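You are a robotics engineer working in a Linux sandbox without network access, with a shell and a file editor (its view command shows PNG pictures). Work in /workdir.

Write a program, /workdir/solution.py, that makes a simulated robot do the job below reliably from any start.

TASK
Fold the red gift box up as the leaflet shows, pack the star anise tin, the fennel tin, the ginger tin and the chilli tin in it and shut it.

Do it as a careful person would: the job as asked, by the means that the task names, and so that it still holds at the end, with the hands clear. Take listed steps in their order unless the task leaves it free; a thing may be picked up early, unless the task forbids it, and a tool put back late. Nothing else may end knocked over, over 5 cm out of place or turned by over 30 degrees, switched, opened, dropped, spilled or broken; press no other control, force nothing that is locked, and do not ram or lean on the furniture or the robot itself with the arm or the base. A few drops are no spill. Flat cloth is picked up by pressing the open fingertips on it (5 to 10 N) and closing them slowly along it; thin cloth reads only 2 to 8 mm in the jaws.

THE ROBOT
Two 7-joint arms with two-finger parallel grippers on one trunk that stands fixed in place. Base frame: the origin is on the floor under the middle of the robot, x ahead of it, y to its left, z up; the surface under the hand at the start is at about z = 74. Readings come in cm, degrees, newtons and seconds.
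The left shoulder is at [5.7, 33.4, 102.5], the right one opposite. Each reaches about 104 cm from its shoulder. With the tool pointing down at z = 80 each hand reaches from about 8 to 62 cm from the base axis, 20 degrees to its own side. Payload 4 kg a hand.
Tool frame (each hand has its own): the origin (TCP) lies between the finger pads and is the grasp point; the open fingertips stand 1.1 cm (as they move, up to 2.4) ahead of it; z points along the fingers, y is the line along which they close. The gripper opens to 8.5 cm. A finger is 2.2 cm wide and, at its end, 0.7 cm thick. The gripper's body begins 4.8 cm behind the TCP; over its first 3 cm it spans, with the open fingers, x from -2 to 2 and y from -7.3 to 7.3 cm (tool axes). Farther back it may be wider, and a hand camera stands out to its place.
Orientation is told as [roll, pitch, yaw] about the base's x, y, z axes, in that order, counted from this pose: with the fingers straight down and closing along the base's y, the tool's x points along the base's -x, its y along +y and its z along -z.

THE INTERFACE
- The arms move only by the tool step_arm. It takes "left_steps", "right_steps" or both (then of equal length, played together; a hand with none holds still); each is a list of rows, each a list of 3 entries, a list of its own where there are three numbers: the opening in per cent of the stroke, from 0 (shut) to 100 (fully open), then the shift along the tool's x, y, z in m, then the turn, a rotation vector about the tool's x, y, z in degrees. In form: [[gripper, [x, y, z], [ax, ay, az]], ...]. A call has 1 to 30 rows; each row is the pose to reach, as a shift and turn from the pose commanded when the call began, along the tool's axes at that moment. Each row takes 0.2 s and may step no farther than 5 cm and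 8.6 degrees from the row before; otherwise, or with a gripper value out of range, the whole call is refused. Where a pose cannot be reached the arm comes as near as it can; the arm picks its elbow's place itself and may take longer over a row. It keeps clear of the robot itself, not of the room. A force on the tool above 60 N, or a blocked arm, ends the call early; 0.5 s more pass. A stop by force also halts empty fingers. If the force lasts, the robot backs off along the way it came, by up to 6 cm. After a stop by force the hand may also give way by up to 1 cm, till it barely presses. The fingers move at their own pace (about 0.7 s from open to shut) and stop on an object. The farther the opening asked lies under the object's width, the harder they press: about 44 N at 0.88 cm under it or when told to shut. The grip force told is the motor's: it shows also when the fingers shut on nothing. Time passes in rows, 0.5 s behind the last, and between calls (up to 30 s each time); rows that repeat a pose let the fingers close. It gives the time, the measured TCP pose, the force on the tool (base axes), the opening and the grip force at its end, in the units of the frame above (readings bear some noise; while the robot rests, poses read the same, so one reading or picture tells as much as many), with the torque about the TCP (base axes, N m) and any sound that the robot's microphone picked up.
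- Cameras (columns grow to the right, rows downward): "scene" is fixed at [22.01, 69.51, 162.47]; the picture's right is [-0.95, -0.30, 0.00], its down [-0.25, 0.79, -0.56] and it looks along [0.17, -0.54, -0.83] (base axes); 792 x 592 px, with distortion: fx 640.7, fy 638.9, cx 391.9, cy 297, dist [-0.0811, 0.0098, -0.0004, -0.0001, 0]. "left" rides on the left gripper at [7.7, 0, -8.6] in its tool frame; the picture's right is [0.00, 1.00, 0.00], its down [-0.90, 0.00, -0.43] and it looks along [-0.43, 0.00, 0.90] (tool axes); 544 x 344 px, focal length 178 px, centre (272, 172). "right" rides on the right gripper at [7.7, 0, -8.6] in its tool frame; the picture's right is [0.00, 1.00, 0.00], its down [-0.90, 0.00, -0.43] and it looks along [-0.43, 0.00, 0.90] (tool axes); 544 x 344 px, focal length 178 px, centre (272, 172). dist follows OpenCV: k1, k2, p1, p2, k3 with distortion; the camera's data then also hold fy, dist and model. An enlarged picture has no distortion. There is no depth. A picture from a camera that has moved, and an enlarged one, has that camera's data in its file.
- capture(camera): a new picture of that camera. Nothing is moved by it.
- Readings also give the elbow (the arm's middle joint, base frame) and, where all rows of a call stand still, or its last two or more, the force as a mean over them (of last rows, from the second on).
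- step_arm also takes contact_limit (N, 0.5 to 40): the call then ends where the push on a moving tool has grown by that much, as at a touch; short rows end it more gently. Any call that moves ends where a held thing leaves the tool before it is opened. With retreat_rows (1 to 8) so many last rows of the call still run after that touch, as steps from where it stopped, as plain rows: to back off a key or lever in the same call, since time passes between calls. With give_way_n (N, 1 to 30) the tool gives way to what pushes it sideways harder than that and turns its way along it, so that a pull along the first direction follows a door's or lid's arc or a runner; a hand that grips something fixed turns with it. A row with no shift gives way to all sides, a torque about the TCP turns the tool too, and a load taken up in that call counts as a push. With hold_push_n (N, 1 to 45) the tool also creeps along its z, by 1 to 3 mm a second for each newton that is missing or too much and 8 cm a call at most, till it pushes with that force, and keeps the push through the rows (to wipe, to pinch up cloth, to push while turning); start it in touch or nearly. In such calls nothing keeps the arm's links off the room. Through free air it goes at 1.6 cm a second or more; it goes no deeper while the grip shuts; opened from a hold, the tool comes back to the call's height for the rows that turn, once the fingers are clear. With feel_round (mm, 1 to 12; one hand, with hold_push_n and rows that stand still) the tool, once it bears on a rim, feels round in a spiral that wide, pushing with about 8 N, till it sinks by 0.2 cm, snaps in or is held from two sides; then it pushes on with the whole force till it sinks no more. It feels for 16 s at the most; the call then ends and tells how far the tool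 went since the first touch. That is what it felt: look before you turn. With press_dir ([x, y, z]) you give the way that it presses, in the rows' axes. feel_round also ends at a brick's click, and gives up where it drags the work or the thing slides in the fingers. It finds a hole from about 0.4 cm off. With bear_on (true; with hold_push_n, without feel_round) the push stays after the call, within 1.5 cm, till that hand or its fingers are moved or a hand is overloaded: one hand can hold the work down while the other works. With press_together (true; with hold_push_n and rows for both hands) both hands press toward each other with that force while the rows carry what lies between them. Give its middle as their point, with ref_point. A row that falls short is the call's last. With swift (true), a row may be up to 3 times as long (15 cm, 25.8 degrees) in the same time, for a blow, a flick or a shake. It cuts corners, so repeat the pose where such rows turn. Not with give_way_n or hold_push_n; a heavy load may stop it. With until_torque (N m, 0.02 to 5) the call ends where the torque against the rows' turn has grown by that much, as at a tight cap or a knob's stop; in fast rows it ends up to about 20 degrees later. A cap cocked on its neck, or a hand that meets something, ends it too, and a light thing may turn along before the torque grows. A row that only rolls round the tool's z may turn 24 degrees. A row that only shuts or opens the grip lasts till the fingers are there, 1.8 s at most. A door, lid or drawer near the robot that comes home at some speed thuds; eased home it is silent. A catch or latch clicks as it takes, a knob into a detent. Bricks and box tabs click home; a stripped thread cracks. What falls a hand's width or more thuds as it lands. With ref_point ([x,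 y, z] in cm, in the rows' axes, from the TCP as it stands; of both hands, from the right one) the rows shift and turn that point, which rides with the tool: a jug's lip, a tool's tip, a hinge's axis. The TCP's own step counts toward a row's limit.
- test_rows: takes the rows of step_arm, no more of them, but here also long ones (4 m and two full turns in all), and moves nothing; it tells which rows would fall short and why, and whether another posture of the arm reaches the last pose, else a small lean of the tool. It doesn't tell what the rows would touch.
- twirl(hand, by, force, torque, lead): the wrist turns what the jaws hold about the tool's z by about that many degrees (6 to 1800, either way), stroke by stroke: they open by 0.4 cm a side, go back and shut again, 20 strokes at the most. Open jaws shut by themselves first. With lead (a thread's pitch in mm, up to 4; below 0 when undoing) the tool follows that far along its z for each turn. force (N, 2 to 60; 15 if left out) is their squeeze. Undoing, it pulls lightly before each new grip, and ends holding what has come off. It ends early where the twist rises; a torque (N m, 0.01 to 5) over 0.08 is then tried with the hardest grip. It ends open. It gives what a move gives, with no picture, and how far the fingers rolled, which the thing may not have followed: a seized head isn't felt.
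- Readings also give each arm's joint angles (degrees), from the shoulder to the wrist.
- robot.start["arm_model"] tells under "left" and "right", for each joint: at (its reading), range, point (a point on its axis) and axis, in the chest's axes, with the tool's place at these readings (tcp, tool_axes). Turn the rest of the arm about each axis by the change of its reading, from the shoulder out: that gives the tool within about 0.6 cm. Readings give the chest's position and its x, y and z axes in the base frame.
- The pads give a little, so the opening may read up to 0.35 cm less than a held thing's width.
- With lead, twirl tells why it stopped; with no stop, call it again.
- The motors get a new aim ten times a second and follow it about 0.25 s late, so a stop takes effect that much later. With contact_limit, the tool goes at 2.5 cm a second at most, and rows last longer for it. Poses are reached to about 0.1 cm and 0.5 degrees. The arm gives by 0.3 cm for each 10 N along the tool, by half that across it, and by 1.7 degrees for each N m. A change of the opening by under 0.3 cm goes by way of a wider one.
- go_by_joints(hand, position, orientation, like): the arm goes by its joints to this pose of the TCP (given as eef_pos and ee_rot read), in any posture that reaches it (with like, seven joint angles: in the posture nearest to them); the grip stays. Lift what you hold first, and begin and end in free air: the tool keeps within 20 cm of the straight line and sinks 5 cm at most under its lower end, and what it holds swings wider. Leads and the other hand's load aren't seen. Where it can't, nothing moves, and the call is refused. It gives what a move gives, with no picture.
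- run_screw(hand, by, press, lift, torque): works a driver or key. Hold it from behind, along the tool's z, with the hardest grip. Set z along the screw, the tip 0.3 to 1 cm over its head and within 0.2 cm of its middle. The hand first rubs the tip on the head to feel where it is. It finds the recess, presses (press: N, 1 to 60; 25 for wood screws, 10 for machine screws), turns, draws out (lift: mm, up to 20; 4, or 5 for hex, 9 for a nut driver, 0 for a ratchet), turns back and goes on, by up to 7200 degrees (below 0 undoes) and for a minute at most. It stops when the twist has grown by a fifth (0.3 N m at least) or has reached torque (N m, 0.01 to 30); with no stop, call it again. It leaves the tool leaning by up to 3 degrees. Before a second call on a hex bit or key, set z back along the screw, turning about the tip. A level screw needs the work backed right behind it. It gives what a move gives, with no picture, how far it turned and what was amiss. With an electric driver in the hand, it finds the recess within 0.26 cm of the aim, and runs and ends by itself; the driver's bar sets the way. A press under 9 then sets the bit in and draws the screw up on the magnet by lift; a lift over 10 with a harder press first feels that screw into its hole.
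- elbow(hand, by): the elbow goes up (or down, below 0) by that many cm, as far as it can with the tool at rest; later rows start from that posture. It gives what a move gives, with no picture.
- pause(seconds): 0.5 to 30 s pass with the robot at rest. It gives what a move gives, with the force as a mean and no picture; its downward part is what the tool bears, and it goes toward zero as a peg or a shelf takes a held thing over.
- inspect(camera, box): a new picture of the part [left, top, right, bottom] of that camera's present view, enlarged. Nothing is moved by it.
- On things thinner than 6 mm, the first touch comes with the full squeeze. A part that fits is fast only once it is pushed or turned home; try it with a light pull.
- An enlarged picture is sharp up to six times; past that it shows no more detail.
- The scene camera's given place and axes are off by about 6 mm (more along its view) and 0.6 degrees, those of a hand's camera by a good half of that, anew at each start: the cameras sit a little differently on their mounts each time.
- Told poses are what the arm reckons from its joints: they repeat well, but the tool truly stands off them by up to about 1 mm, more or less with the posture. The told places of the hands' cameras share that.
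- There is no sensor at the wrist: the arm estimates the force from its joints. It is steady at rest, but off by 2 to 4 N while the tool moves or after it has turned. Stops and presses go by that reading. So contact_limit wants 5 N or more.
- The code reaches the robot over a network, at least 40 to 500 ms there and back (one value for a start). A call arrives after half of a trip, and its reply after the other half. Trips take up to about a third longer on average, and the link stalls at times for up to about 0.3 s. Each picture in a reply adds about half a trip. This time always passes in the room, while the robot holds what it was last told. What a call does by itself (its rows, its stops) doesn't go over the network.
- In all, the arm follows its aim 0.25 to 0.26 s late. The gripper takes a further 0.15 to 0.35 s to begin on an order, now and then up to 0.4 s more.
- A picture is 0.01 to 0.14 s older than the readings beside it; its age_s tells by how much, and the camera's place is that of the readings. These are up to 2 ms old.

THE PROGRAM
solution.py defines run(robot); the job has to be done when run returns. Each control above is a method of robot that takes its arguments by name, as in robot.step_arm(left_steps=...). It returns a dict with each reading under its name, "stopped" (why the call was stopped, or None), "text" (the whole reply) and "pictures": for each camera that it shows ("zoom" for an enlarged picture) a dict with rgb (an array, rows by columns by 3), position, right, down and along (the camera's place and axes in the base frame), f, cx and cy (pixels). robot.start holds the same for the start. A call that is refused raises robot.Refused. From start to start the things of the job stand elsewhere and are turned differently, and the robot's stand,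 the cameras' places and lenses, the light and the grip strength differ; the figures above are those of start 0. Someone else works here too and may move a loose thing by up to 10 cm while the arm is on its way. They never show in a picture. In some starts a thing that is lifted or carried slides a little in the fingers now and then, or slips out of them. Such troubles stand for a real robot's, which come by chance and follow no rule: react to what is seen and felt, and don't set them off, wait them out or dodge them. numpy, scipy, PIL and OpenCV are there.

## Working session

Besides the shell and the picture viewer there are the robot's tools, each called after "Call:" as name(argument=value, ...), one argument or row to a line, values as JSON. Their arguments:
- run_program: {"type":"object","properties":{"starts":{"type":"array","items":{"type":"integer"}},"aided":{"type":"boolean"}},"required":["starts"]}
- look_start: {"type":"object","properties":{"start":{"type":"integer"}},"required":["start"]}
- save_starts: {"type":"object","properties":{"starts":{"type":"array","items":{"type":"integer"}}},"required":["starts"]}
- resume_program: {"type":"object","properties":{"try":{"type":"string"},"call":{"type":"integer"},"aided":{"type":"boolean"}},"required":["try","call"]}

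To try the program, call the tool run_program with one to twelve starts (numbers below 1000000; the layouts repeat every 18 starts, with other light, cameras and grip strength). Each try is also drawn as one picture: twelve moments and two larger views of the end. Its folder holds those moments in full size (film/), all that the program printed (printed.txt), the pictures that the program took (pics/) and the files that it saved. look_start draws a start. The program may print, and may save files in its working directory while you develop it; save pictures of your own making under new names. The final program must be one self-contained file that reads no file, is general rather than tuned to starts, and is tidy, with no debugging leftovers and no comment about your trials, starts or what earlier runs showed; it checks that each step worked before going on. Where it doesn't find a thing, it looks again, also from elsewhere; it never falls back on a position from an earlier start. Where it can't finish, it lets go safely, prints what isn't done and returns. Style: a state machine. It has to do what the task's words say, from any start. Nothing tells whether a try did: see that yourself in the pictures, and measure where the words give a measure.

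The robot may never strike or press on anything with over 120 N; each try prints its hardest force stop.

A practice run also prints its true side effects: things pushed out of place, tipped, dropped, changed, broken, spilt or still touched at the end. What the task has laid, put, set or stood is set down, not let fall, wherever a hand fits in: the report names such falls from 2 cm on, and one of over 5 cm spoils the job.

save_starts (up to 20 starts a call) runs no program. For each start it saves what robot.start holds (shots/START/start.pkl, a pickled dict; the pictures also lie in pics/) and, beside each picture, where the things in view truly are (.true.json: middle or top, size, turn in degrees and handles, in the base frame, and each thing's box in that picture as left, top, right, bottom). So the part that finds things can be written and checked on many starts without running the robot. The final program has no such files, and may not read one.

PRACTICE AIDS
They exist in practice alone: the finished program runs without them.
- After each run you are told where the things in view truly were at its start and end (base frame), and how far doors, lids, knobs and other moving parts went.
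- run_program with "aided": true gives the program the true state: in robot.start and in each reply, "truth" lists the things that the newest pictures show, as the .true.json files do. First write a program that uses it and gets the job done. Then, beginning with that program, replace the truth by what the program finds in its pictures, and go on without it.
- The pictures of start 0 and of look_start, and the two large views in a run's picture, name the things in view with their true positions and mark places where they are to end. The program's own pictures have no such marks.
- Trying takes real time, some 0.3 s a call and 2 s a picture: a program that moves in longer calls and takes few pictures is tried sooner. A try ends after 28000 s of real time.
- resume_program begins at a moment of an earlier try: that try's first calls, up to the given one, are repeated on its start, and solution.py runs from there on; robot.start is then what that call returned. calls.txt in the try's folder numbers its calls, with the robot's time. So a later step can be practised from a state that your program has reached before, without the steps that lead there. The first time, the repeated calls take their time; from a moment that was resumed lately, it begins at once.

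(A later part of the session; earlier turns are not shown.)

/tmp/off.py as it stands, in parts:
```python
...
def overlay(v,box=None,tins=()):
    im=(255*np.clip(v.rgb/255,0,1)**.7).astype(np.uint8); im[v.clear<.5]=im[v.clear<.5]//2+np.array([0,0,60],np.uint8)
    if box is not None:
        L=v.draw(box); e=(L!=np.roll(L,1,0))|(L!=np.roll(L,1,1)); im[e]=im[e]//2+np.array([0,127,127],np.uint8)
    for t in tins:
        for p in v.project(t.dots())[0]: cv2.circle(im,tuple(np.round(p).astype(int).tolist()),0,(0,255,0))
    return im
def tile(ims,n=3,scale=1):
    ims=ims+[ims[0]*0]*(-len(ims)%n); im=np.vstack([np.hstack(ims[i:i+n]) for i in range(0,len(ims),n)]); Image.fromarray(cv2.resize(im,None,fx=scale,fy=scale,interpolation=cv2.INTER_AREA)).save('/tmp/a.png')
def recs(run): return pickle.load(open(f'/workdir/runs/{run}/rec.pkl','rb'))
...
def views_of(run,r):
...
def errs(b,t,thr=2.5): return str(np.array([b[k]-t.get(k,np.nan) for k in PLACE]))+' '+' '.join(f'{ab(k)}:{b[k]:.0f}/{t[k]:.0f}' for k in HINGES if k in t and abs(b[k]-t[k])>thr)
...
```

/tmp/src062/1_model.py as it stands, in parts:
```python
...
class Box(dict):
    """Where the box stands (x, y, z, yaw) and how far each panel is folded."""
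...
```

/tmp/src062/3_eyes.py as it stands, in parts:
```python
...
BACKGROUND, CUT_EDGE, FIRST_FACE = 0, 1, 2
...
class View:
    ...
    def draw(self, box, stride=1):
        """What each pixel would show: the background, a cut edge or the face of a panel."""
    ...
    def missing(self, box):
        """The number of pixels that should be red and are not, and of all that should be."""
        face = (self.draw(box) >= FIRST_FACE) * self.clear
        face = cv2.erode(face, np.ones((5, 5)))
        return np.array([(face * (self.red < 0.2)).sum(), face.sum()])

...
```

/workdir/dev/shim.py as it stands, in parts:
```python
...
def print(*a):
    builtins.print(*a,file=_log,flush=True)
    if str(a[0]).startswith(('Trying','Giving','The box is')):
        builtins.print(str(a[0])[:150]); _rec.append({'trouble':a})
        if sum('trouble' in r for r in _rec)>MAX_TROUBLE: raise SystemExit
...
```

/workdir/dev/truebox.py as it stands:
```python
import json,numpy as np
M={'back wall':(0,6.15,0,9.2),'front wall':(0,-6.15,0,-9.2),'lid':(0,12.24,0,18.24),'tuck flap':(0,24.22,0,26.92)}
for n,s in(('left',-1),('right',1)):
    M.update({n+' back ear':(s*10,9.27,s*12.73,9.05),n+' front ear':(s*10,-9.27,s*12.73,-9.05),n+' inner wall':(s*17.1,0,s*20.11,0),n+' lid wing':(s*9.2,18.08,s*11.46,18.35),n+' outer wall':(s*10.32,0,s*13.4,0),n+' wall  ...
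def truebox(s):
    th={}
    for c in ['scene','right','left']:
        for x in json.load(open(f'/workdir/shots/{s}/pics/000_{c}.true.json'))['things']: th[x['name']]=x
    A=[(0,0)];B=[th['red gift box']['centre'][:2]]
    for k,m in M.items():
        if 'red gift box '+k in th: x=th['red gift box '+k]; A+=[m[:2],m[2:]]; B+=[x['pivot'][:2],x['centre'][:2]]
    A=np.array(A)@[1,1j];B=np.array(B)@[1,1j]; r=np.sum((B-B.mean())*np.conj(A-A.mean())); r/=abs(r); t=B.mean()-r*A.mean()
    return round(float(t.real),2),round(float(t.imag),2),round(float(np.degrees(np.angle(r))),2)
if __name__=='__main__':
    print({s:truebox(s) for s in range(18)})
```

```bash
cd /workdir; cat src/6_job.py; cat dev/shim.py; cat lg.py; cat mk.sh; cat off.sh; ls runs | tail -15
```

```text
# -------------------------------------------------------- the state machine

class State(Enum):
    SURVEY = "find the blank and the tins"
    LOOK = "see how the box stands"
    FRONT_EDGE = "lift the front wall"
    FRONT_WALL = "crease the front wall"
    SLIDE = "slide the box to x {:.0f}, y {:.0f}"
    HANDLE = "lift a back ear"
    BACK_WALL = "raise the back wall"
    EAR = "fold the {} {} ear in"
    SIDE_WALL = "fold and lock the {} side wall"
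    WING = "fold the {} lid wing"
    TUCK = "crease the tuck flap"
    TIN = "pack the {} tin"
    LID = "shut the lid"
    PRESS = "press the lid home"
    DONE = "done"


class Job(Folder):
    """Alternates between a step and a look that tells which step is due next."""

    ATTEMPTS = 5

    def __init__(self, robot):
        super().__init__(robot)
        self.actions = {
            State.SURVEY: self.survey,
            State.LOOK: self.look,
            State.FRONT_EDGE: self.lift_front_wall,
            State.FRONT_WALL: self.crease_front_wall,
            State.SLIDE: self.slide,
            State.HANDLE: self.lift_back_ear,
            State.BACK_WALL: self.raise_back_wall,
            State.EAR: self.fold_ear,
            State.SIDE_WALL: self.fold_side_wall,
            State.WING: self.fold_wing,
            State.TUCK: self.crease_tuck,
            State.TIN: self.pack_tin,
            State.LID: self.shut_lid,
            State.PRESS: self.press_lid,
        }
        self.attempts = Counter()

    def at_place(self, x, y, steps):
        """The steps, led by a slide if the box is not at the place that they need."""
        off = np.hypot(self.box["x"] - x, self.box["y"] - y) > 2.5 or abs(wrap(self.box["yaw"] - FACING)) > 5
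        return [(State.SLIDE, round(x), round(y))] + steps if steps and off else steps

    def steps_due(self):
        """What is left to do, in order, as states with their arguments."""
        if self.far_limit is None:
            return [(State.SURVEY,)]
        box = self.box
        sides = [side for side in ("right", "left") if side not in self.locked]
        front = [(State.FRONT_EDGE,)] * (box["front"] < 36)
        front += [(State.FRONT_WALL,)] * (box["front"] < 76 and box["back"] < 10)
        back = [(State.HANDLE,)] * (box["left back ear"] < 30) + [(State.BACK_WALL,)]
        walls = [(State.EAR, side, end) for side in sides[::-1] for end in ("front", "back")
                 if box[f"{side} {end} ear"] < 74]
        walls += [(State.SIDE_WALL, side) for side in sides]
        rest = [(State.WING, side) for side in HANDS if box[side + " wing"] < 80]
        rest += [(State.TUCK,)] * (box["tuck"] < 30)
        rest += [(State.TIN, name) for name in TIN_COLOURS if name not in self.packed]
        rest += [(State.LID,)] * (box["lid"] < 68) + [(State.PRESS,)] * (box["lid"] < 87)

        # The box is folded well clear of the tins, and packed near them.
        tins_y = max(spot[1] for spot in self.tray_spots)
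        fold_y = np.clip(tins_y + 34, 28.5, 31)
        pack_y = np.clip(tins_y + 20, 16, 18)
        return (front
                + self.at_place(np.clip(self.far_limit - 29.6, 31, 40), fold_y, back * (box["back"] < 45))
                + self.at_place(43, fold_y, walls) + self.at_place(44, pack_y, rest))

    def run(self):
        state, *arguments = self.steps_due()[0]
        while state is not State.DONE:
            title = state.value.format(*arguments)
            self.attempts[title] += 1
            if self.attempts[title] > self.ATTEMPTS:
                left = [step.value.format(*more) for step, *more in self.steps_due()]
                print(f"Giving up: could not {title}. Not done: {'; '.join(left)}.")
                return
            try:
                self.actions[state](*arguments)
            except (Trouble, self.robot.Refused) as trouble:
                print(f"Trying to {title}: {trouble}")
                self.let_go()
                state, arguments = state if state is State.SURVEY else State.LOOK, ()
                continue
            if state in (State.SURVEY, State.LOOK):
                del self.attempts[title]
                state, *arguments = (self.steps_due() or [(State.DONE,)])[0]
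            else:
                state, arguments = State.LOOK, ()
        print("The box is folded, packed and shut.")


def run(robot):
    Job(robot).run()


# ===== dev shim =====
import pickle, builtins, time, traceback
np.set_printoptions(precision=2,suppress=True,linewidth=200)
_log=open('log.txt','w'); _rec=[]; _th={}; _J=[]; _n=[0]; STOP_AFTER=None; MAX_TROUBLE=4
def print(*a):
    builtins.print(*a,file=_log,flush=True)
    if str(a[0]).startswith(('Trying','Giving','The box is')):
        builtins.print(str(a[0])[:150]); _rec.append({'trouble':a})
        if sum('trouble' in r for r in _rec)>MAX_TROUBLE: raise SystemExit
def _tn(k):
    return 'red gift box '+{'front':'front wall','back':'back wall','tuck':'tuck flap'}.get(k,k).replace('outer','outer wall').replace('inner','inner wall').replace(' top',' wall top').replace('wing','lid wing')
def _ab(k): return ''.join(w[0] for w in k.split()) if ' ' in k else k[0].upper()
def _truth():
    t={k:_th[_tn(k)]['now'] for k in HINGES if _tn(k) in _th}
    if 'red gift box' in _th:
        x=_th['red gift box']; t.update(x=x['centre'][0],y=x['centre'][1],yaw=x['yaw'])
        for k,o in(('back',0),('lid',0),('front',180),('left outer',90),('right outer',-90)):
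            if _tn(k) in _th: a=_th[_tn(k)]['axis']; t['yaw']=x['yaw']+float(np.clip(wrap(np.degrees(np.arctan2(a[1],a[0]))-o-x['yaw']),-.5,.5)); break
    return t
def _ts(): return ' '.join(f"{k if k in PLACE else _ab(k)}={v:.{1 if k in PLACE else 0}f}" for k,v in _truth().items() if abs(v)>2 and not(_J and any(k in side_hinges(s) for s in _J[0].locked)))
def _tins(): return {k[:2]:(*x['centre'],x['tilt']) for k,x in _th.items() if k.endswith(' tin')}
class Spy:
    def __init__(s,r): s.r=r; s.start=r.start; s.Refused=r.Refused
    def __getattr__(s,name):
        def call(**k):
            _n[0]+=1; r=getattr(s.r,name)(**k); t=r.get('truth',[]); t=t['things'] if isinstance(t,dict) else t
            if name not in('capture','inspect'): _th.clear()
            _th.update({x['name']:x for x in t})
            if name in('step_arm','go_by_joints'):
                h=k.get('hand') or ('left' if 'left_steps' in k else 'right'); fs=[f for f in traceback.extract_stack() if f.name not in('call','send','play','move','travel','grip','by_joints')][-1]
                print('  .',_n[0],name[0],h[0],fs.name,fs.lineno,'F',np.round(r[h+'_force']).astype(int),'w',r[h+'_grip_width'],r[h+'_grip_force'],_ts(),_tins() if 'tin' in fs.name else '','q',np.round(r[h+'_joint angles']).astype(int).tolist())
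                for l in r['text'].split('\n'):
                    if not l.startswith(('left_','right_','time_s','chest','stops so','hardest press')) and 'joints allow' not in l: print('  !',_n[0],fs.name,l[:200])
            return r
        return call
_view=Bench.view
def view(s,hand,points=None):
    v=_view(s,hand,points); v.meta=dict(hand=hand,n=_n[0],place=v.told_place,f=v.focal,poses=[tuple(s.hands.measured(h)) for h in HANDS]); return v
Bench.view=view
def _state(s): return dict(box=s.box and dict(s.box),expected=dict(s.expected),locked=set(s.locked),mounts={h:m.tolist() for h,m in s.mounts.items()},far_limit=s.far_limit and float(s.far_limit),packed=dict(s.packed),tray_spots=np.array(s.tray_spots).tolist(),**{k:[[np.asarray(x).tolist() for x in t] for t in getattr(s,k)] for k in('loose_tins','boxed_tins')})
def _note(kind,views,**k): _rec.append(dict(kind=kind,n=_n[0],views=[v.meta for v in views],state=_state(_J[0]),truth=_truth(),tins=_tins(),**k))
_refine=refine
def refine(views,box,spreads,*a,**k):
    b,sh=_refine(views,box,spreads,*a,**k); t=_truth(); kind=traceback.extract_stack()[-2].name; _note(kind,views,got=dict(b)); m=sum(v.missing(b) for v in views)
    print(' ',kind,_n[0],f'share {sh:.2f} miss {m[0]:.0f}/{m[1]:.0f} err',np.array([b[k]-t.get(k,np.nan) for k in PLACE]),' '.join(f'{_ab(k)}:{b[k]:.0f}/{t[k]:.0f}' for k in HINGES if k in t and abs(b[k]-t[k])>2.5 and kind!='approach'),'|',_ts() if kind=='finish' else '',(np.array(a[0]).ravel(),round(b['z'],2)) if a else '')
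    return b,sh
_ft=find_tins
def find_tins(views,*a,**k):
    T=_ft(views,*a,**k); P=np.array(list(_tins().values())).reshape(-1,4); _note('tins',views,args=a)
    print('  tins',_n[0],len(T),cdist([t.middle[:2] for t in T],P[:,:2]).min(1) if len(P) and T else ''); return T
def run(robot,state=None,n0=0):
    if state: robot.start['arm_model']=state.pop('arm_model'); robot.start.update({'chest position':[0,0,102.47],'chest axes':np.eye(3)}); _n[0]=n0
    j=Job(Spy(robot)); _J.append(j); t0=time.time()
    if state:
        j.__dict__.update(state); j.box=Box(j.box); j.mounts={h:np.array(m) for h,m in j.mounts.items()}
        j.loose_tins,j.boxed_tins=([Tin(np.array(t[0]),UP if t[1][2] else np.array(t[1]),t[2]) for t in T] for T in(j.loose_tins,j.boxed_tins)); j.tray_spots=list(np.array(j.tray_spots))
        for h in HANDS:
            if j.hands.aim[h].opening<.1: j.hands.aim[h]=j.hands.aim[h].opened(0.)
    def wrapd(st,f):
        def g(*a):
            if st is not State.LOOK:
                print('STEP',st.name,*a,'call',_n[0],'t',j.hands.reading['time_s']); _rec.append(dict(kind='step',step=st.name,args=a,n=_n[0],state=_state(j)))
                if st.name==STOP_AFTER: raise SystemExit
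            f(*a)
        return g
    j.actions={st:wrapd(st,f) for st,f in j.actions.items()}
    try: j.run()
    except SystemExit: pass
    finally: print('END',_ts(),_tins(),'real',round(time.time()-t0),'cpu',round(time.process_time())); pickle.dump(_rec,open('rec.pkl','wb'))
#!/usr/bin/env python3
"lg.py run 'STEP regex' [line regex] [max lines]: compact log lines of matching steps"
import sys,re
run,step=sys.argv[1:3]; pat=sys.argv[3] if len(sys.argv)>3 else ''; mx=int(sys.argv[4]) if len(sys.argv)>4 else 60; on=False; n=0
for l in open(f'/workdir/runs/{run}/log.txt'):
    if l.startswith('STEP'): on=bool(re.search(step,l))
    if on and (re.search(pat,l) or l.startswith(('STEP','Trying'))) and 'settle_at' not in l:
        l=re.sub(r' q \[.*','',l.rstrip()); l=re.sub(r' +',' ',l); l=re.sub(r'(\w{5})\w+ \d+ F',r'\1',l); print(l[:150]); n+=1
        if n>=mx: break
#!/bin/bash
# ./mk.sh [shim files...] : solution.py = src parts + given files (use - for stdin)
cd /workdir; cat src/[1-9]_*.py "$@" > solution.py
#!/bin/bash
cd /workdir; cat src/[1-9]_*.py dev/offlib.py "$@" - > /tmp/off.py; python3 /tmp/off.py
060_start7
060_start8
061_start17
062_start18
062_start19
062_start21
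062_start22
062_start24
062_start26
062_start29
062_start30
062_start31
062_start32
062_start33
062_start34
```

```bash
cd /workdir; for s in 19 30; do echo == $s; grep -n -B2 -A1 '^Trying' runs/062_start$s/log.txt | grep -v '  \. ' | cut -c1-200 | head -30; done; echo; for s in 18 19 21 22 24 26 29 30 31 32 33 34; do echo -n "$s: "; grep '  approach' runs/062_start$s/log.txt | awk '{split($6,a,"/"); printf "%s:%.3f ", $2, (a[1]-60)/a[2]}' | cut -c1-330; echo; done
```

```text
== 19
165-  approach 178 share 0.72 miss 1192/41593 err [ 0.02  0.   -0.36]  |  
166:Trying to fold the right back ear in: the box is no longer where it was
--
175-  approach 188 share 0.76 miss 1043/41018 err [ 0.02  0.03 -0.29]  |  
176:Trying to fold the right back ear in: the box is no longer where it was
--
186-  approach 199 share 0.75 miss 1053/41598 err [ 0.01  0.01 -0.31]  |  
187:Trying to fold the right back ear in: the box is no longer where it was
--
196-  approach 209 share 0.73 miss 1175/41686 err [ 0.01  0.05 -0.34]  |  
197:Trying to fold the right back ear in: the box is no longer where it was
--
206-  approach 219 share 0.69 miss 1106/41291 err [-0.    0.05 -0.37]  |  
207:Trying to fold the right back ear in: the box is no longer where it was
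208-END lfe=84 lbe=87 x=43.4 y=28.1 yaw=-90.6 {'st': (46.5, -30.0, 76.0, 0), 'fe': (44.0, -22.6, 76.0, 0), 'gi': (39.1, -32.4, 76.0, 0), 'ch': (36.6, -25.0, 76.0, 0)} real 703 cpu 28
== 30
222-  approach 238 share 0.52 miss 1820/38676 err [ 0.05  0.2  -0.25]  |  
223:Trying to fold and lock the left side wall: the box is no longer where it was
--
232-  approach 248 share 0.53 miss 1598/38505 err [ 0.04  0.15 -0.21]  |  
233:Trying to fold and lock the left side wall: the box is no longer where it was
--
242-  approach 258 share 0.47 miss 1685/38197 err [ 0.04  0.14 -0.24]  |  
243:Trying to fold and lock the left side wall: the box is no longer where it was
--
252-  approach 268 share 0.52 miss 1781/38402 err [ 0.03  0.17 -0.25]  |  
253:Trying to fold and lock the left side wall: the box is no longer where it was
--
262-  approach 278 share 0.52 miss 1637/39434 err [ 0.04  0.12 -0.2 ]  |  
263:Trying to fold and lock the left side wall: the box is no longer where it was
264-END F=87 B=90 x=43.3 y=28.3 yaw=-91.1 {'st': (41.0, -17.6, 76.0, 0), 'fe': (33.2, -17.1, 76.0, 0), 'gi': (40.5, -25.4, 76.0, 0), 'ch': (32.7, -24.9, 76.0, 0)} real 785 cpu 31

18: 33:0.002 56:0.002 71:0.005 85:0.003 101:-0.000 119:0.004 133:0.004 149:0.002 164:0.001 179:0.004 195:0.000 238:-0.001 271:0.000 285:-0.002 300:-0.002 315:-0.002 422:0.023 

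19: 31:0.011 54:0.013 69:0.004 84:0.015 100:0.000 118:0.003 132:0.002 148:0.002 163:0.001 178:0.027 188:0.024 199:0.024 209:0.027 219:0.025 

21: 32:0.008 56:0.012 72:0.004 88:0.010 104:0.000 122:0.007 136:0.007 152:0.005 167:0.011 182:0.017 197:0.004 240:0.002 274:0.007 292:0.009 311:0.011 330:0.010 453:0.059 

22: 32:0.003 55:0.002 73:0.005 88:0.002 104:-0.000 122:0.004 136:0.004 152:0.002 167:-0.000 182:-0.001 197:0.000 238:-0.001 273:-0.001 287:-0.002 302:-0.002 317:-0.002 425:0.017 

24: 33:0.005 57:0.002 71:0.003 84:0.002 

26: 30:0.004 55:0.003 72:0.001 88:0.003 104:-0.000 122:0.008 136:0.003 152:0.002 167:0.006 182:0.003 197:-0.000 240:0.005 275:0.002 289:0.001 304:-0.002 319:-0.001 427:0.019 

29: 29:0.001 50:0.000 68:0.001 86:0.002 102:-0.001 120:0.005 134:0.003 150:0.002 165:-0.000 180:-0.001 195:-0.000 238:-0.001 273:-0.001 287:-0.000 302:-0.001 317:-0.002 422:0.012 

30: 31:0.005 55:0.003 71:0.005 86:0.011 102:0.009 120:0.011 134:0.004 150:0.005 165:0.022 180:0.008 195:-0.000 238:0.046 248:0.040 258:0.043 268:0.045 278:0.040 

31: 28:0.004 49:0.005 70:0.007 86:0.010 102:0.003 118:0.000 136:0.004 150:0.010 166:0.007 181:0.011 196:0.020 211:0.006 254:0.000 291:0.001 305:0.000 320:0.027 335:0.030 445:0.033 

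32: 32:0.001 55:0.001 71:0.006 85:0.002 101:0.000 119:0.004 133:0.003 149:0.002 164:0.001 179:0.000 194:-0.000 237:-0.000 270:-0.001 284:-0.002 299:-0.002 314:0.001 422:0.017 

33: 32:0.002 55:0.001 70:0.004 84:0.005 100:0.000 118:0.008 132:0.003 148:0.003 163:0.011 178:0.001 193:0.000 236:0.003 271:0.031 285:0.003 300:-0.002 315:-0.002 425:0.023 

34: 32:0.005 51:0.005 72:0.005 97:0.003 112:0.005 127:0.003 143:-0.000 161:0.008 175:0.002 191:0.002 206:0.002 221:0.000 236:-0.000 279:-0.001 314:0.012 328:-0.000 343:0.001 358:-0.000 464:0.027 
```

```bash
cd /workdir; cat dev/offlib.py | head -80; cat dev/mock.py | head -80
```

```text
import sys,json,glob,pickle,time; sys.path[:0]=['/workdir','/workdir/dev']
from rect import load
from truebox import truebox
from PIL import Image
np.set_printoptions(precision=2,suppress=True,linewidth=200)
def own(pic,opening):
    z=.9026*np.array(pic['along'])-.4305*np.array(pic['down']); y=np.array(pic['right']); R=np.stack([np.cross(y,z),y,z],1)
    return Pose(pic['position']-R@CAMERA_PLACE,R,opening)
def overlay(v,box=None,tins=()):
    im=(255*np.clip(v.rgb/255,0,1)**.7).astype(np.uint8); im[v.clear<.5]=im[v.clear<.5]//2+np.array([0,0,60],np.uint8)
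    if box is not None:
        L=v.draw(box); e=(L!=np.roll(L,1,0))|(L!=np.roll(L,1,1)); im[e]=im[e]//2+np.array([0,127,127],np.uint8)
    for t in tins:
        for p in v.project(t.dots())[0]: cv2.circle(im,tuple(np.round(p).astype(int).tolist()),0,(0,255,0))
    return im
def tile(ims,n=3,scale=1):
    ims=ims+[ims[0]*0]*(-len(ims)%n); im=np.vstack([np.hstack(ims[i:i+n]) for i in range(0,len(ims),n)]); Image.fromarray(cv2.resize(im,None,fx=scale,fy=scale,interpolation=cv2.INTER_AREA)).save('/tmp/a.png')
def recs(run): return pickle.load(open(f'/workdir/runs/{run}/rec.pkl','rb'))
_pj={}
def views_of(run,r):
    if run not in _pj:
        fs=sorted((f for f in glob.glob(f'/workdir/runs/{run}/pics/*.png') if '/000_' not in f),key=lambda f:int(f.split('/')[-1].split('_')[0]))
        ns=[int(l.split()[0]) for l in open(f'/workdir/runs/{run}/calls.txt') if l.split()[-1] in('capture','inspect')]
        _pj[run]=dict(zip(ns[::-1],fs[::-1]))
    M={h:np.array(m) for h,m in r['state']['mounts'].items()}; out=[]
    for m in r['views']:
        p=load(_pj[run][m['n']][:-4]); assert np.abs(np.array(p['position'])-m['place']).max()<.1
        out.append(View(p,M[m['hand']],map(np.concatenate,zip(*(Pose(*q).balls() for q in m['poses'])))))
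    return out
def job_of(r):
    j=Job.__new__(Job); j.__dict__.update(r['state']); j.box=j.box and Box(j.box)
    return j
def ab(k): return ''.join(w[0] for w in k.split()) if ' ' in k else k[0].upper()
def errs(b,t,thr=2.5): return str(np.array([b[k]-t.get(k,np.nan) for k in PLACE]))+' '+' '.join(f'{ab(k)}:{b[k]:.0f}/{t[k]:.0f}' for k in HINGES if k in t and abs(b[k]-t[k])>thr)
# kinematic mock: reports reach margins and clearances per step
def layout(s):
    th={}
    for t in(s,s+18):
        for c in('scene','right','left'):
            for x in json.load(open(f'/workdir/shots/{t}/pics/000_{c}.true.json'))['things']: th[x['name']]=x
    return th
class Mock:
    Refused=KeyError
    def __init__(s,n): s.start=pickle.load(open(f'/workdir/shots/{n}/start.pkl','rb'))
    def pause(s,**k): pass
class MH(Hands):
    log=None
    def measured(s,h): return s.aim[h] if hasattr(s,'aim') else super().measured(h)
    q7={'left':0,'right':0}
    def joints(s,h):
        q=s.arms[h].posture(s.aim[h]); q[6]=s.q7[h]+wrap(q[6]-s.q7[h]); return q
    def force(s,h): return np.array([0,0,50.])
    def send(s,h,P,**o):
        s.clicks+=.3
        if 1:
            for p in P: s.log.append((h,p,s.aim[OTHER[h]]))
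            for p in P[::8]+P[-1:]: s.aim[h]=p; s.q7={**s.q7,h:s.joints(h)[6]}
            s.aim[h]=P[-1]; w=P[-1].opening; s.reading[h+'_grip_width']=4.5 if w==3 else max(w,1)
    def press(s,h,f,keep=False,shifts=()): s.move(h,s.aim[h].shifted(-UP*.9))
    def touch(s,h,p,f): s.move(h,p); return False
    def by_joints(s,h,p): s.aim[h]=p
def mock(n,only=None,thr=12):
    global find_tins
    r=Mock(n); j=Job(r); j.hands=H=MH(r); th=layout(n); j.box=Box.flat(*truebox(n)); H.log=[]
    j.loose_tins=[Tin(np.array(th[k+' tin']['centre']),UP,c) for k,c in TIN_COLOURS.items()]; j.far_limit=j.box.dots()[:,0].max()-2; j.tray_spots=[t.middle for t in j.loose_tins]
    T=np.array([t.middle for t in j.loose_tins]); c=T.mean(0); a=unit(T[1]-T[0]); b=np.cross(UP,a); g=np.linspace(-8.25,8.25,17)
    obs={'tray':np.array([c*(1,1,0)+(0,0,75.2)+a*x+b*y for x in g for y in g])}
    sx,sy,_=th['red t-shirt']['centre']; obs['tub']=np.array([(sx-11+x,sy+18-y,z) for x in range(30) for y in range(29) if x*y==0 for z in(78,82.5)])
    def approach(*P):
        for m in P: j.travel(*m)
        H.mark=len(H.log)
    j.approach=approach; j.pinch=lambda h,w:H.grip(h,0.); j.view=lambda *a:None; j.note_tins=lambda *a:None
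    j.stand_back()
    for _ in range(30):
        due=j.steps_due()
        if not due: break
        st,*a=due[0]; H.log=[]; msg=''; tins=list(j.loose_tins)
        if only and st not in only and st is not State.SLIDE: return
        try: j.actions[st](*a); j.box=j.box.but(j.expected); j.expected={}; j.stand_back()
        except Trouble as e: print(n,st.name,a,'TROUBLE',e); return
        if st is State.TIN: j.boxed_tins.append(Tin(j.box.point((*TIN_SLOTS[len(j.boxed_tins)],1.9)),UP,None))
        L=H.log[::4]
        for h in HANDS:
            P=[p for k,p,_ in L if k==h]; A=H.arms[h]
            if P:
                q7=np.unwrap([A.posture(p)[6] for p in P],period=360)
                if np.abs(q7).max()>178: msg+=f' {h} q7 {q7.min():.0f}..{q7.max():.0f}'
                A.low[6],A.high[6]=-300,300; e=[A.ease(p) for p in P]; i=int(np.argmin(e)); A.low[6],A.high[6]=-175,175
                if e[i]<thr: msg+=f' {h} ease {e[i]:.0f} @{i}/{len(P)} q{H.arms[h].posture(P[i]).round().astype(int).tolist()}'
        if st is not State.TIN and tins: obs['tins']=np.array([t.middle+UP*1.6+swing(U,V,x)*2.3 for t in tins for x in range(0,360,30)])
        else: obs.pop('tins',0)
        B=[p.balls() for _,p,_ in L]
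        for k,Q in obs.items():
            d=min(gap(b,(Q,0)) for b in B)
            if d<2 and not(k=='tray' and st is State.TIN): msg+=f' {k} {d:.1f}'
        d=min(gap(b,o.balls()) for b,(_,_,o) in zip(B,L))
        if d<.8: msg+=f' hands {d:.1f}'
        if msg: print(n,st.name,a,len(H.log),msg)
```

```bash
cd /workdir; ./off.sh <<'E'
ims=[]
for run,n in(('062_start19',178),('062_start30',238)):
    r=[r for r in recs(run) if r.get('kind')=='approach' and r['n']==n][0]
    vs=views_of(run,r); b=Box(r['state']['box']); print(errs(b,r['truth'],1.5),[v.missing(b) for v in vs])
    for v in vs:
        im=overlay(v,b); face=cv2.erode((v.draw(b)>=FIRST_FACE)*v.clear,np.ones((5,5))); im[(face*(v.red<.2))>0]=(255,255,0); ims.append(im)
tile(ims,2,1.3)
E
```

```text
[ 0.04 -0.03 -0.26]  [array([    0., 12735.], dtype=float32), array([ 1213., 28910.], dtype=float32)]
[ 0.09  0.17 -0.14] ri:90/88 [array([  0., 966.], dtype=float32), array([ 1799., 37419.], dtype=float32)]
```

View /tmp/a.png

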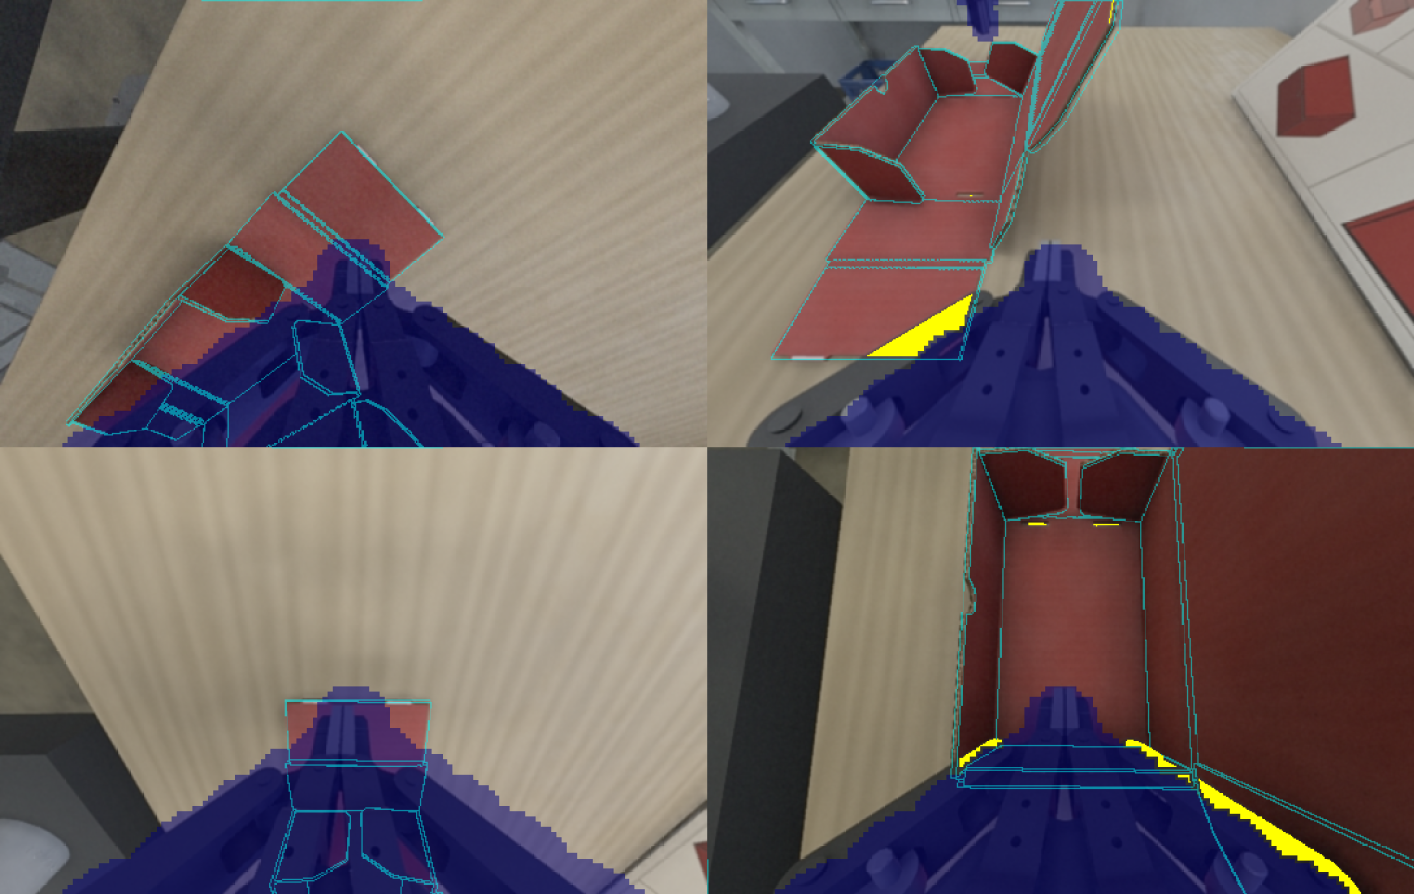

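```bash
cd /workdir; ./lg.py 062_start24 'FRONT|SLIDE' '' 70; grep -n 'settle_at' runs/062_start24/log.txt | tail -8 | cut -c1-220
```

```text
STEP FRONT_EDGE call 28 t 93.0
 . 29 s l appro [-1 1 0] w 0.0 19.5 x=31.2 y=26.7 yaw=-90.6 
 . 30 s r appro [-1 0 4] w 0.0 23.0 x=31.2 y=26.7 yaw=-90.6 
 . 31 s r appro [1 0 1] w 0.0 22.6 x=31.2 y=26.7 yaw=-90.6 
 approach 33 share 0.67 miss 531/99395 err [-0.03 -0.01 -0.02] |
 . 34 s l hold 1007 F [-1 1 0] w 0.0 20.3 x=31.2 y=26.7 yaw=-90.6 
 . 35 s l press 454 F [-5 0 36] w 0.0 27.4 x=31.2 y=26.7 yaw=-90.6 
 . 36 s r meet_ [ 1 -1 1] w 0.0 23.2 x=31.2 y=26.7 yaw=-90.6 
 . 37 s r meet_ [ 1 -1 1] w 0.0 22.8 x=31.2 y=26.7 yaw=-90.6 
 ! 37 meet_edge right hand out of reach, approached as far as the arm can: row 3 (row 3: the arm would meet the robot's body; short by 0.5 cm and 0.0 
 . 38 s r meet_ [-8 -2 5] w 0.0 26.7 x=31.2 y=26.7 yaw=-90.6 
 . 39 s r meet_ [-11 -1 6] w 0.0 27.0 x=31.2 y=26.7 yaw=-90.6 
 . 40 s r meet_ [-14 -2 7] w 0.0 26.5 x=31.2 y=26.7 yaw=-90.6 
 . 41 s r meet_ [-14 -4 7] w 0.0 26.8 x=31.2 y=26.7 yaw=-90.6 
 . 42 s r meet_ [-14 -2 7] w 0.0 27.5 x=31.2 y=26.7 yaw=-90.6 
 . 43 s r lift_ [-15 -4 7] w 0.0 26.8 F=40 x=31.4 y=26.7 yaw=-90.5 
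 . 44 s r lift_ [ 1 -1 0] w 0.0 23.0 F=16 x=31.4 y=26.7 yaw=-90.5 
 . 45 s r lift_ [1 0 1] w 0.0 23.0 F=16 x=31.4 y=26.7 yaw=-90.5 
 . 46 s r lift_ [-4 -1 0] w 0.0 26.9 F=96 x=31.4 y=26.7 yaw=-90.5 
 . 47 s r lift_ [0 0 1] w 0.0 23.1 F=49 x=31.4 y=26.7 yaw=-90.5 
 . 48 s l lift_ [-1 1 0] w 0.0 20.1 F=49 x=31.3 y=26.7 yaw=-90.5 
 finish 53 share 0.82 miss 183/131172 err [ 0.16 -0. 0.11] | x=31.3 y=26.7 yaw=-90.5
STEP FRONT_WALL call 53 t 171.0
 . 54 s l appro [-2 2 0] w 0.0 20.6 F=49 x=31.3 y=26.7 yaw=-90.5 
 . 55 s r appro [1 0 1] w 0.0 22.7 F=49 x=31.3 y=26.7 yaw=-90.5 
 approach 57 share 0.56 miss 249/98926 err [ 0.13 -0.02 0.04] |
 . 58 s l hold 1007 F [-2 2 -1] w 0.0 20.6 F=49 x=31.3 y=26.7 yaw=-90.5 
 . 59 s l press 454 F [-7 4 32] w 0.0 27.1 F=49 x=31.3 y=26.7 yaw=-90.5 
 . 60 s r creas [-1 -3 5] w 0.0 27.1 F=135 x=32.4 y=26.9 yaw=-91.1 
 ! 60 crease_front_wall stopped in row 30 (left hand): the force on the tool passed its limit at 60 N (the readings are from after the stop); the comm
Trying to crease the front wall: stopped in row 30 (left hand): the force on the tool passed its limit at 60 N (the readings are from after the stop);
 . 61 s l let_g [-1 1 1] w 1.0 0.0 F=135 x=32.4 y=26.9 yaw=-91.1 
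 . 62 s r let_g [ 1 -2 0] w 1.0 0.1 F=76 x=36.0 y=26.9 yaw=-88.3 
 finish 67 share 0.79 miss 147/85650 err [ 0.08 0.04 -0.09] | x=36.0 y=26.9 yaw=-88.3
 finish 67 share 0.17 miss 5435/87537 err [-1.84 -0.02 -0.05] lfe:18/-1 rfe:16/-1 | x=36.0 y=26.9 yaw=-88.3
STEP SLIDE 31 30 call 67 t 218.9
 . 68 s l appro [ 0 0 -3] w 0.0 29.8 x=36.0 y=26.9 yaw=-88.3 
 . 69 s r appro [-2 -1 4] w 4.16 0.0 F=76 x=36.0 y=26.9 yaw=-88.3 
 approach 71 share 0.80 miss 226/48805 err [ 0.09 0.03 -0.17] |
 . 72 s r slide 1164 F [0 0 4] w 4.16 0.1 F=76 x=36.0 y=26.9 yaw=-88.3 
 . 73 s r pinch 1013 F [0 1 5] w 0.27 31.7 F=76 x=36.1 y=26.9 yaw=-88.3 
 . 74 s r slide 1167 F [ 0 -1 6] w 0.27 32.3 F=76 x=31.0 y=29.9 yaw=-90.0 
 . 75 s r slide 1168 F [ 0 -1 6] w 4.21 0.1 F=76 x=31.0 y=29.9 yaw=-90.0 
 . 76 s r slide 1169 F [-1 0 4] w 4.21 0.0 F=76 x=31.0 y=29.9 yaw=-90.0 
 finish 80 share 0.79 miss 183/119828 err [0.09 0.02 0.26] | x=31.0 y=29.9 yaw=-90.0
STEP FRONT_WALL call 80 t 257.7
 . 81 s l appro [0 2 0] w 0.0 29.8 F=76 x=31.0 y=29.9 yaw=-90.0 
 . 82 s r appro [ 0 -1 0] w 0.0 29.7 F=76 x=31.0 y=29.9 yaw=-90.0 
 approach 84 share 0.68 miss 272/96870 err [ 0.02 -0.04 0.23] |
 . 85 s l hold 1007 F [-1 0 0] w 0.0 30.1 F=76 x=31.0 y=29.9 yaw=-90.0 
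 . 86 s l press 454 F [-6 1 31] w 0.0 27.0 F=76 x=31.0 y=29.9 yaw=-90.0 
 . 87 s r creas [-14 -11 31] w 0.0 26.9 F=145 rfe=-13 x=31.4 y=30.1 yaw=-90.6 
 . 88 s r creas [-12 -12 32] w 0.0 26.9 F=151 rfe=-30 x=31.4 y=30.1 yaw=-90.6 
 . 90 s r creas [ 1 -1 2] w 0.0 30.4 F=97 rfe=-42 x=31.4 y=30.1 yaw=-90.6 
 . 91 s l creas [-1 2 0] w 0.0 29.3 F=97 rfe=-42 x=31.3 y=30.1 yaw=-91.1 
Trying to see how the box stands: it found no way there; nothing moved
 . 94 s r let_g [ 2 -1 0] w 0.0 30.1 F=97 lfe=-42 rfe=-42 x=31.3 y=30.1 yaw=-91.1 
 ! 94 let_go right hand out of reach, approached as far as the arm can: row 1 (row 1: the arm would meet the other arm; short by 1.2 cm and 0.0 degree
 . 95 s r let_g [ 1 -1 0] w 0.0 29.8 F=97 lfe=-42 rfe=-42 x=31.3 y=30.1 yaw=-91.1 
 ! 95 let_go right hand out of reach, approached as far as the arm can: row 1 (row 1: the arm would meet the other arm; short by 2.0 cm and 0.0 degree
The right hand could not draw back: a pose is out of reach
Trying to see how the box stands: it found no way there; nothing moved
 . 98 s r let_g [ 1 -1 -1] w 0.0 29.7 F=97 lfe=-42 rfe=-42 x=31.3 y=30.1 yaw=-91.1 
 ! 98 let_go right hand out of reach, approached as far as the arm can: row 1 (row 1: the arm would meet the other arm; short by 1.1 cm and 0.0 degree
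 . 99 s r let_g [ 1 -1 0] w 0.0 30.0 F=97 lfe=-42 rfe=-42 x=31.3 y=30.1 yaw=-91.1 
 ! 99 let_go right hand out of reach, approached as far as the arm can: row 1 (row 1: the arm would meet the other arm; short by 2.3 cm and 0.0 degree
The right hand could not draw back: a pose is out of reach
Trying to see how the box stands: it found no way there; nothing moved
 . 102 s r let_g [2 0 0] w 0.0 29.9 F=97 lfe=-42 rfe=-42 x=31.3 y=30.1 yaw=-91.1 
 ! 102 let_go right hand out of reach, approached as far as the arm can: row 1 (row 1: the arm would meet the other arm; short by 1.3 cm and 0.0 degre
60:  . 64 s l settle_at 891 F [ 1  0 -2] w 0.0 29.8 F=76 x=36.0 y=26.9 yaw=-88.3  q [-42, 16, 8, 108, -29, 76, -110]
61:  . 65 s r settle_at 891 F [ 2 -1  2] w 0.0 29.7 x=36.0 y=26.9 yaw=-88.3  q [44, 14, 0, 111, -29, 31, 135]
73:  . 77 s l settle_at 891 F [-1  2 -3] w 0.0 29.7 F=76 x=31.0 y=29.9 yaw=-90.0  q [-43, 19, 10, 103, -28, 80, -108]
74:  . 78 s r settle_at 891 F [ 1 -1  3] w 0.0 29.9 x=31.0 y=29.9 yaw=-90.0  q [37, 18, -14, 106, -16, 29, 121]
86:  . 92 s l settle_at 891 F [ 0 -1 -4] w 0.0 29.7 F=97 lfe=-42 rfe=-42 x=31.3 y=30.1 yaw=-91.1  q [-11, 28, 56, 105, -40, 89, -91]
93:  . 96 s l settle_at 891 F [ 1  1 -3] w 0.0 29.6 F=97 lfe=-42 rfe=-42 x=31.3 y=30.1 yaw=-91.1  q [-11, 26, 56, 104, -39, 91, -92]
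100:  . 100 s l settle_at 891 F [ 0  0 -2] w 0.0 29.5 F=97 lfe=-42 rfe=-42 x=31.3 y=30.1 yaw=-91.1  q [-11, 26, 56, 105, -39, 90, -92]
107:  . 104 s l settle_at 891 F [-1  0 -1] w 0.0 30.2 F=97 lfe=-42 rfe=-42 x=31.3 y=30.1 yaw=-91.1  q [-11, 25, 56, 105, -39, 90, -92]
```

```bash
cd /workdir; ./lg.py 062_start34 'FRONT' '' 70
```

```text
STEP FRONT_EDGE call 26 t 83.1
 . 27 s l appro [-3 -2 1] w 0.0 22.6 x=36.0 y=17.2 yaw=-112.2 
 . 28 s r appro [-3 -1 0] w 0.0 23.9 x=36.0 y=17.2 yaw=-112.2 
 . 29 s r appro [ 0 0 -1] w 0.0 24.5 x=36.0 y=17.2 yaw=-112.2 
 . 30 s r appro [-1 1 0] w 0.0 23.8 x=36.0 y=17.2 yaw=-112.2 
 approach 32 share 0.55 miss 518/101604 err [-0.15 0.01 0.42] |
 . 33 s l hold 1007 F [-3 -2 1] w 0.0 22.5 x=36.0 y=17.2 yaw=-112.2 
 . 34 s l press 454 F [-10 0 36] w 0.0 19.7 x=36.0 y=17.2 yaw=-112.2 
 . 35 s r meet_ [0 0 2] w 0.0 24.2 x=36.0 y=17.2 yaw=-112.2 
 . 36 s r meet_ [-6 2 2] w 0.0 19.8 x=36.0 y=17.2 yaw=-112.2 
 . 37 s r meet_ [-8 4 2] w 0.0 20.1 x=36.1 y=17.1 yaw=-111.7 
 . 38 s r meet_ [-10 4 3] w 0.0 20.0 x=36.2 y=17.1 yaw=-111.7 
 . 39 s r meet_ [-12 4 2] w 0.0 19.6 x=36.3 y=17.0 yaw=-111.7 
 . 40 s r meet_ [ 0 -1 0] w 0.0 24.2 x=36.7 y=16.9 yaw=-111.7 
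 ! 40 meet_edge stopped in row 3 (left hand): the force on the tool passed its limit at 60 N (the readings are from after the stop); the commanded pos
Trying to lift the front wall: stopped in row 3 (left hand): the force on the tool passed its limit at 60 N (the readings are from after the stop); th
 . 41 s l let_g [-1 -1 1] w 1.27 0.2 x=36.7 y=16.9 yaw=-111.7 
 . 42 s r let_g [-1 1 0] w 1.0 0.0 x=36.7 y=16.9 yaw=-111.7 
 finish 47 share 0.85 miss 60/94642 err [ 0.07 -0.09 0.01] | x=36.7 y=16.9 yaw=-111.7
 finish 47 share 0.83 miss 60/92920 err [ 0.07 -0.09 0.01] | x=36.7 y=16.9 yaw=-111.7
STEP FRONT_EDGE call 47 t 141.3
 . 48 s l appro [-2 -2 2] w 0.0 24.0 x=36.7 y=16.9 yaw=-111.7 
 . 49 s r appro [0 1 0] w 0.0 24.4 x=36.7 y=16.9 yaw=-111.7 
 approach 51 share 0.60 miss 547/102582 err [-0.11 0.01 0.13] |
 . 52 s l hold 1007 F [-2 -2 1] w 0.0 23.6 x=36.7 y=16.9 yaw=-111.7 
 . 53 s l press 454 F [-7 2 37] w 0.0 20.3 x=36.7 y=16.9 yaw=-111.7 
 . 54 s r meet_ [0 0 1] w 0.0 24.4 x=36.7 y=16.9 yaw=-111.7 
 . 55 s r meet_ [-7 2 1] w 0.0 20.1 x=36.7 y=16.9 yaw=-111.7 
 . 56 s r meet_ [-11 4 0] w 0.0 20.3 x=36.7 y=16.9 yaw=-111.7 
 . 57 s r meet_ [-12 4 0] w 0.0 20.2 x=36.8 y=16.8 yaw=-111.7 
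 . 58 s r meet_ [-13 4 1] w 0.0 20.1 x=36.9 y=16.8 yaw=-111.7 
 . 59 s r meet_ [-13 3 2] w 0.0 20.2 x=36.9 y=16.8 yaw=-111.7 
 . 60 s r meet_ [-14 2 2] w 0.0 19.9 x=36.9 y=16.8 yaw=-111.7 
 . 61 s r meet_ [ 0 -1 1] w 0.0 24.7 x=37.3 y=16.7 yaw=-111.5 
 ! 61 meet_edge stopped in row 3 (left hand): the force on the tool passed its limit at 60 N (the readings are from after the stop); the commanded pos
Trying to lift the front wall: stopped in row 3 (left hand): the force on the tool passed its limit at 60 N (the readings are from after the stop); th
 . 62 s l let_g [-2 -2 1] w 1.27 0.0 x=37.3 y=16.7 yaw=-111.5 
 . 63 s r let_g [-1 1 0] w 0.88 0.1 x=37.3 y=16.7 yaw=-111.5 
 finish 68 share 0.87 miss 87/92069 err [ 0.03 -0.12 0. ] | x=37.3 y=16.7 yaw=-111.5
 finish 68 share 0.87 miss 87/92023 err [ 0.03 -0.12 0. ] | x=37.3 y=16.7 yaw=-111.5
STEP FRONT_EDGE call 68 t 190.9
 . 69 s l appro [-1 -2 2] w 0.0 24.2 x=37.3 y=16.7 yaw=-111.5 
 . 70 s r appro [1 0 1] w 0.0 24.4 x=37.3 y=16.7 yaw=-111.5 
 approach 72 share 0.61 miss 618/104470 err [-0.16 0.01 0.21] |
 . 73 s l hold 1007 F [-3 -3 1] w 0.0 24.3 x=37.3 y=16.7 yaw=-111.5 
 . 74 s l press 454 F [-8 1 36] w 0.0 19.8 x=37.3 y=16.7 yaw=-111.5 
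 . 75 s r meet_ [-1 0 0] w 0.0 23.9 x=37.3 y=16.7 yaw=-111.5 
 . 76 s r meet_ [-8 4 1] w 0.0 19.8 x=37.3 y=16.7 yaw=-111.5 
 . 77 s r meet_ [-11 4 2] w 0.0 19.4 x=37.3 y=16.6 yaw=-111.5 
 . 78 s r meet_ [-12 4 2] w 0.0 20.3 x=37.4 y=16.6 yaw=-111.5 
 . 79 s r meet_ [-13 4 2] w 0.0 19.7 x=37.5 y=16.6 yaw=-111.2 
 . 80 s r meet_ [-13 4 2] w 0.0 20.4 x=37.5 y=16.6 yaw=-111.2 
 . 81 s r meet_ [-15 4 1] w 0.0 20.1 x=37.5 y=16.6 yaw=-111.2 
 . 82 s r lift_ [-13 3 4] w 0.0 19.9 F=40 x=37.6 y=16.5 yaw=-111.2 
 . 83 s r lift_ [0 0 1] w 0.0 24.3 F=16 x=37.6 y=16.5 yaw=-111.2 
 . 84 s r lift_ [0 1 1] w 0.0 24.5 F=16 x=37.6 y=16.5 yaw=-111.2 
 . 85 s r lift_ [-5 3 1] w 0.0 19.5 F=94 x=37.7 y=16.5 yaw=-111.2 
 . 86 s r lift_ [0 0 1] w 0.0 24.2 F=48 x=37.7 y=16.5 yaw=-111.2 
 . 87 s l lift_ [-1 -2 1] w 0.0 23.3 F=48 x=37.6 y=16.5 yaw=-111.2 
 finish 93 share 0.82 miss 98/84137 err [ 0.01 -0.02 -0.04] | F=48 x=37.6 y=16.5 yaw=-111.2
 finish 93 share 0.82 miss 98/84161 err [ 0.01 -0.02 -0.04] | F=48 x=37.6 y=16.5 yaw=-111.2
STEP FRONT_WALL call 93 t 254.5
 . 94 s l appro [-2 -2 1] w 0.0 23.6 F=48 x=37.6 y=16.5 yaw=-111.2 
 . 95 s r appro [0 1 1] w 0.0 24.2 F=48 x=37.6 y=16.5 yaw=-111.2 
 approach 97 share 0.55 miss 306/98203 err [-0.02 0.07 -0.03] |
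 . 98 s l hold 1007 F [-3 -3 1] w 0.0 23.5 F=48 x=37.6 y=16.5 yaw=-111.2 
 . 99 s l press 454 F [-10 3 33] w 0.0 19.8 F=48 x=37.6 y=16.5 yaw=-111.2 
 . 100 s r creas [-20 -3 33] w 0.0 20.4 F=144 lfe=-11 rfe=-11 x=37.8 y=16.4 yaw=-111.2 
 . 101 s r creas [-19 -4 35] w 0.0 20.0 F=149 lfe=-26 rfe=-26 x=37.8 y=16.4 yaw=-111.2 
 . 103 s r creas [1 2 0] w 0.0 23.6 F=97 rfe=-42 x=37.8 y=16.4 yaw=-111.2 
```

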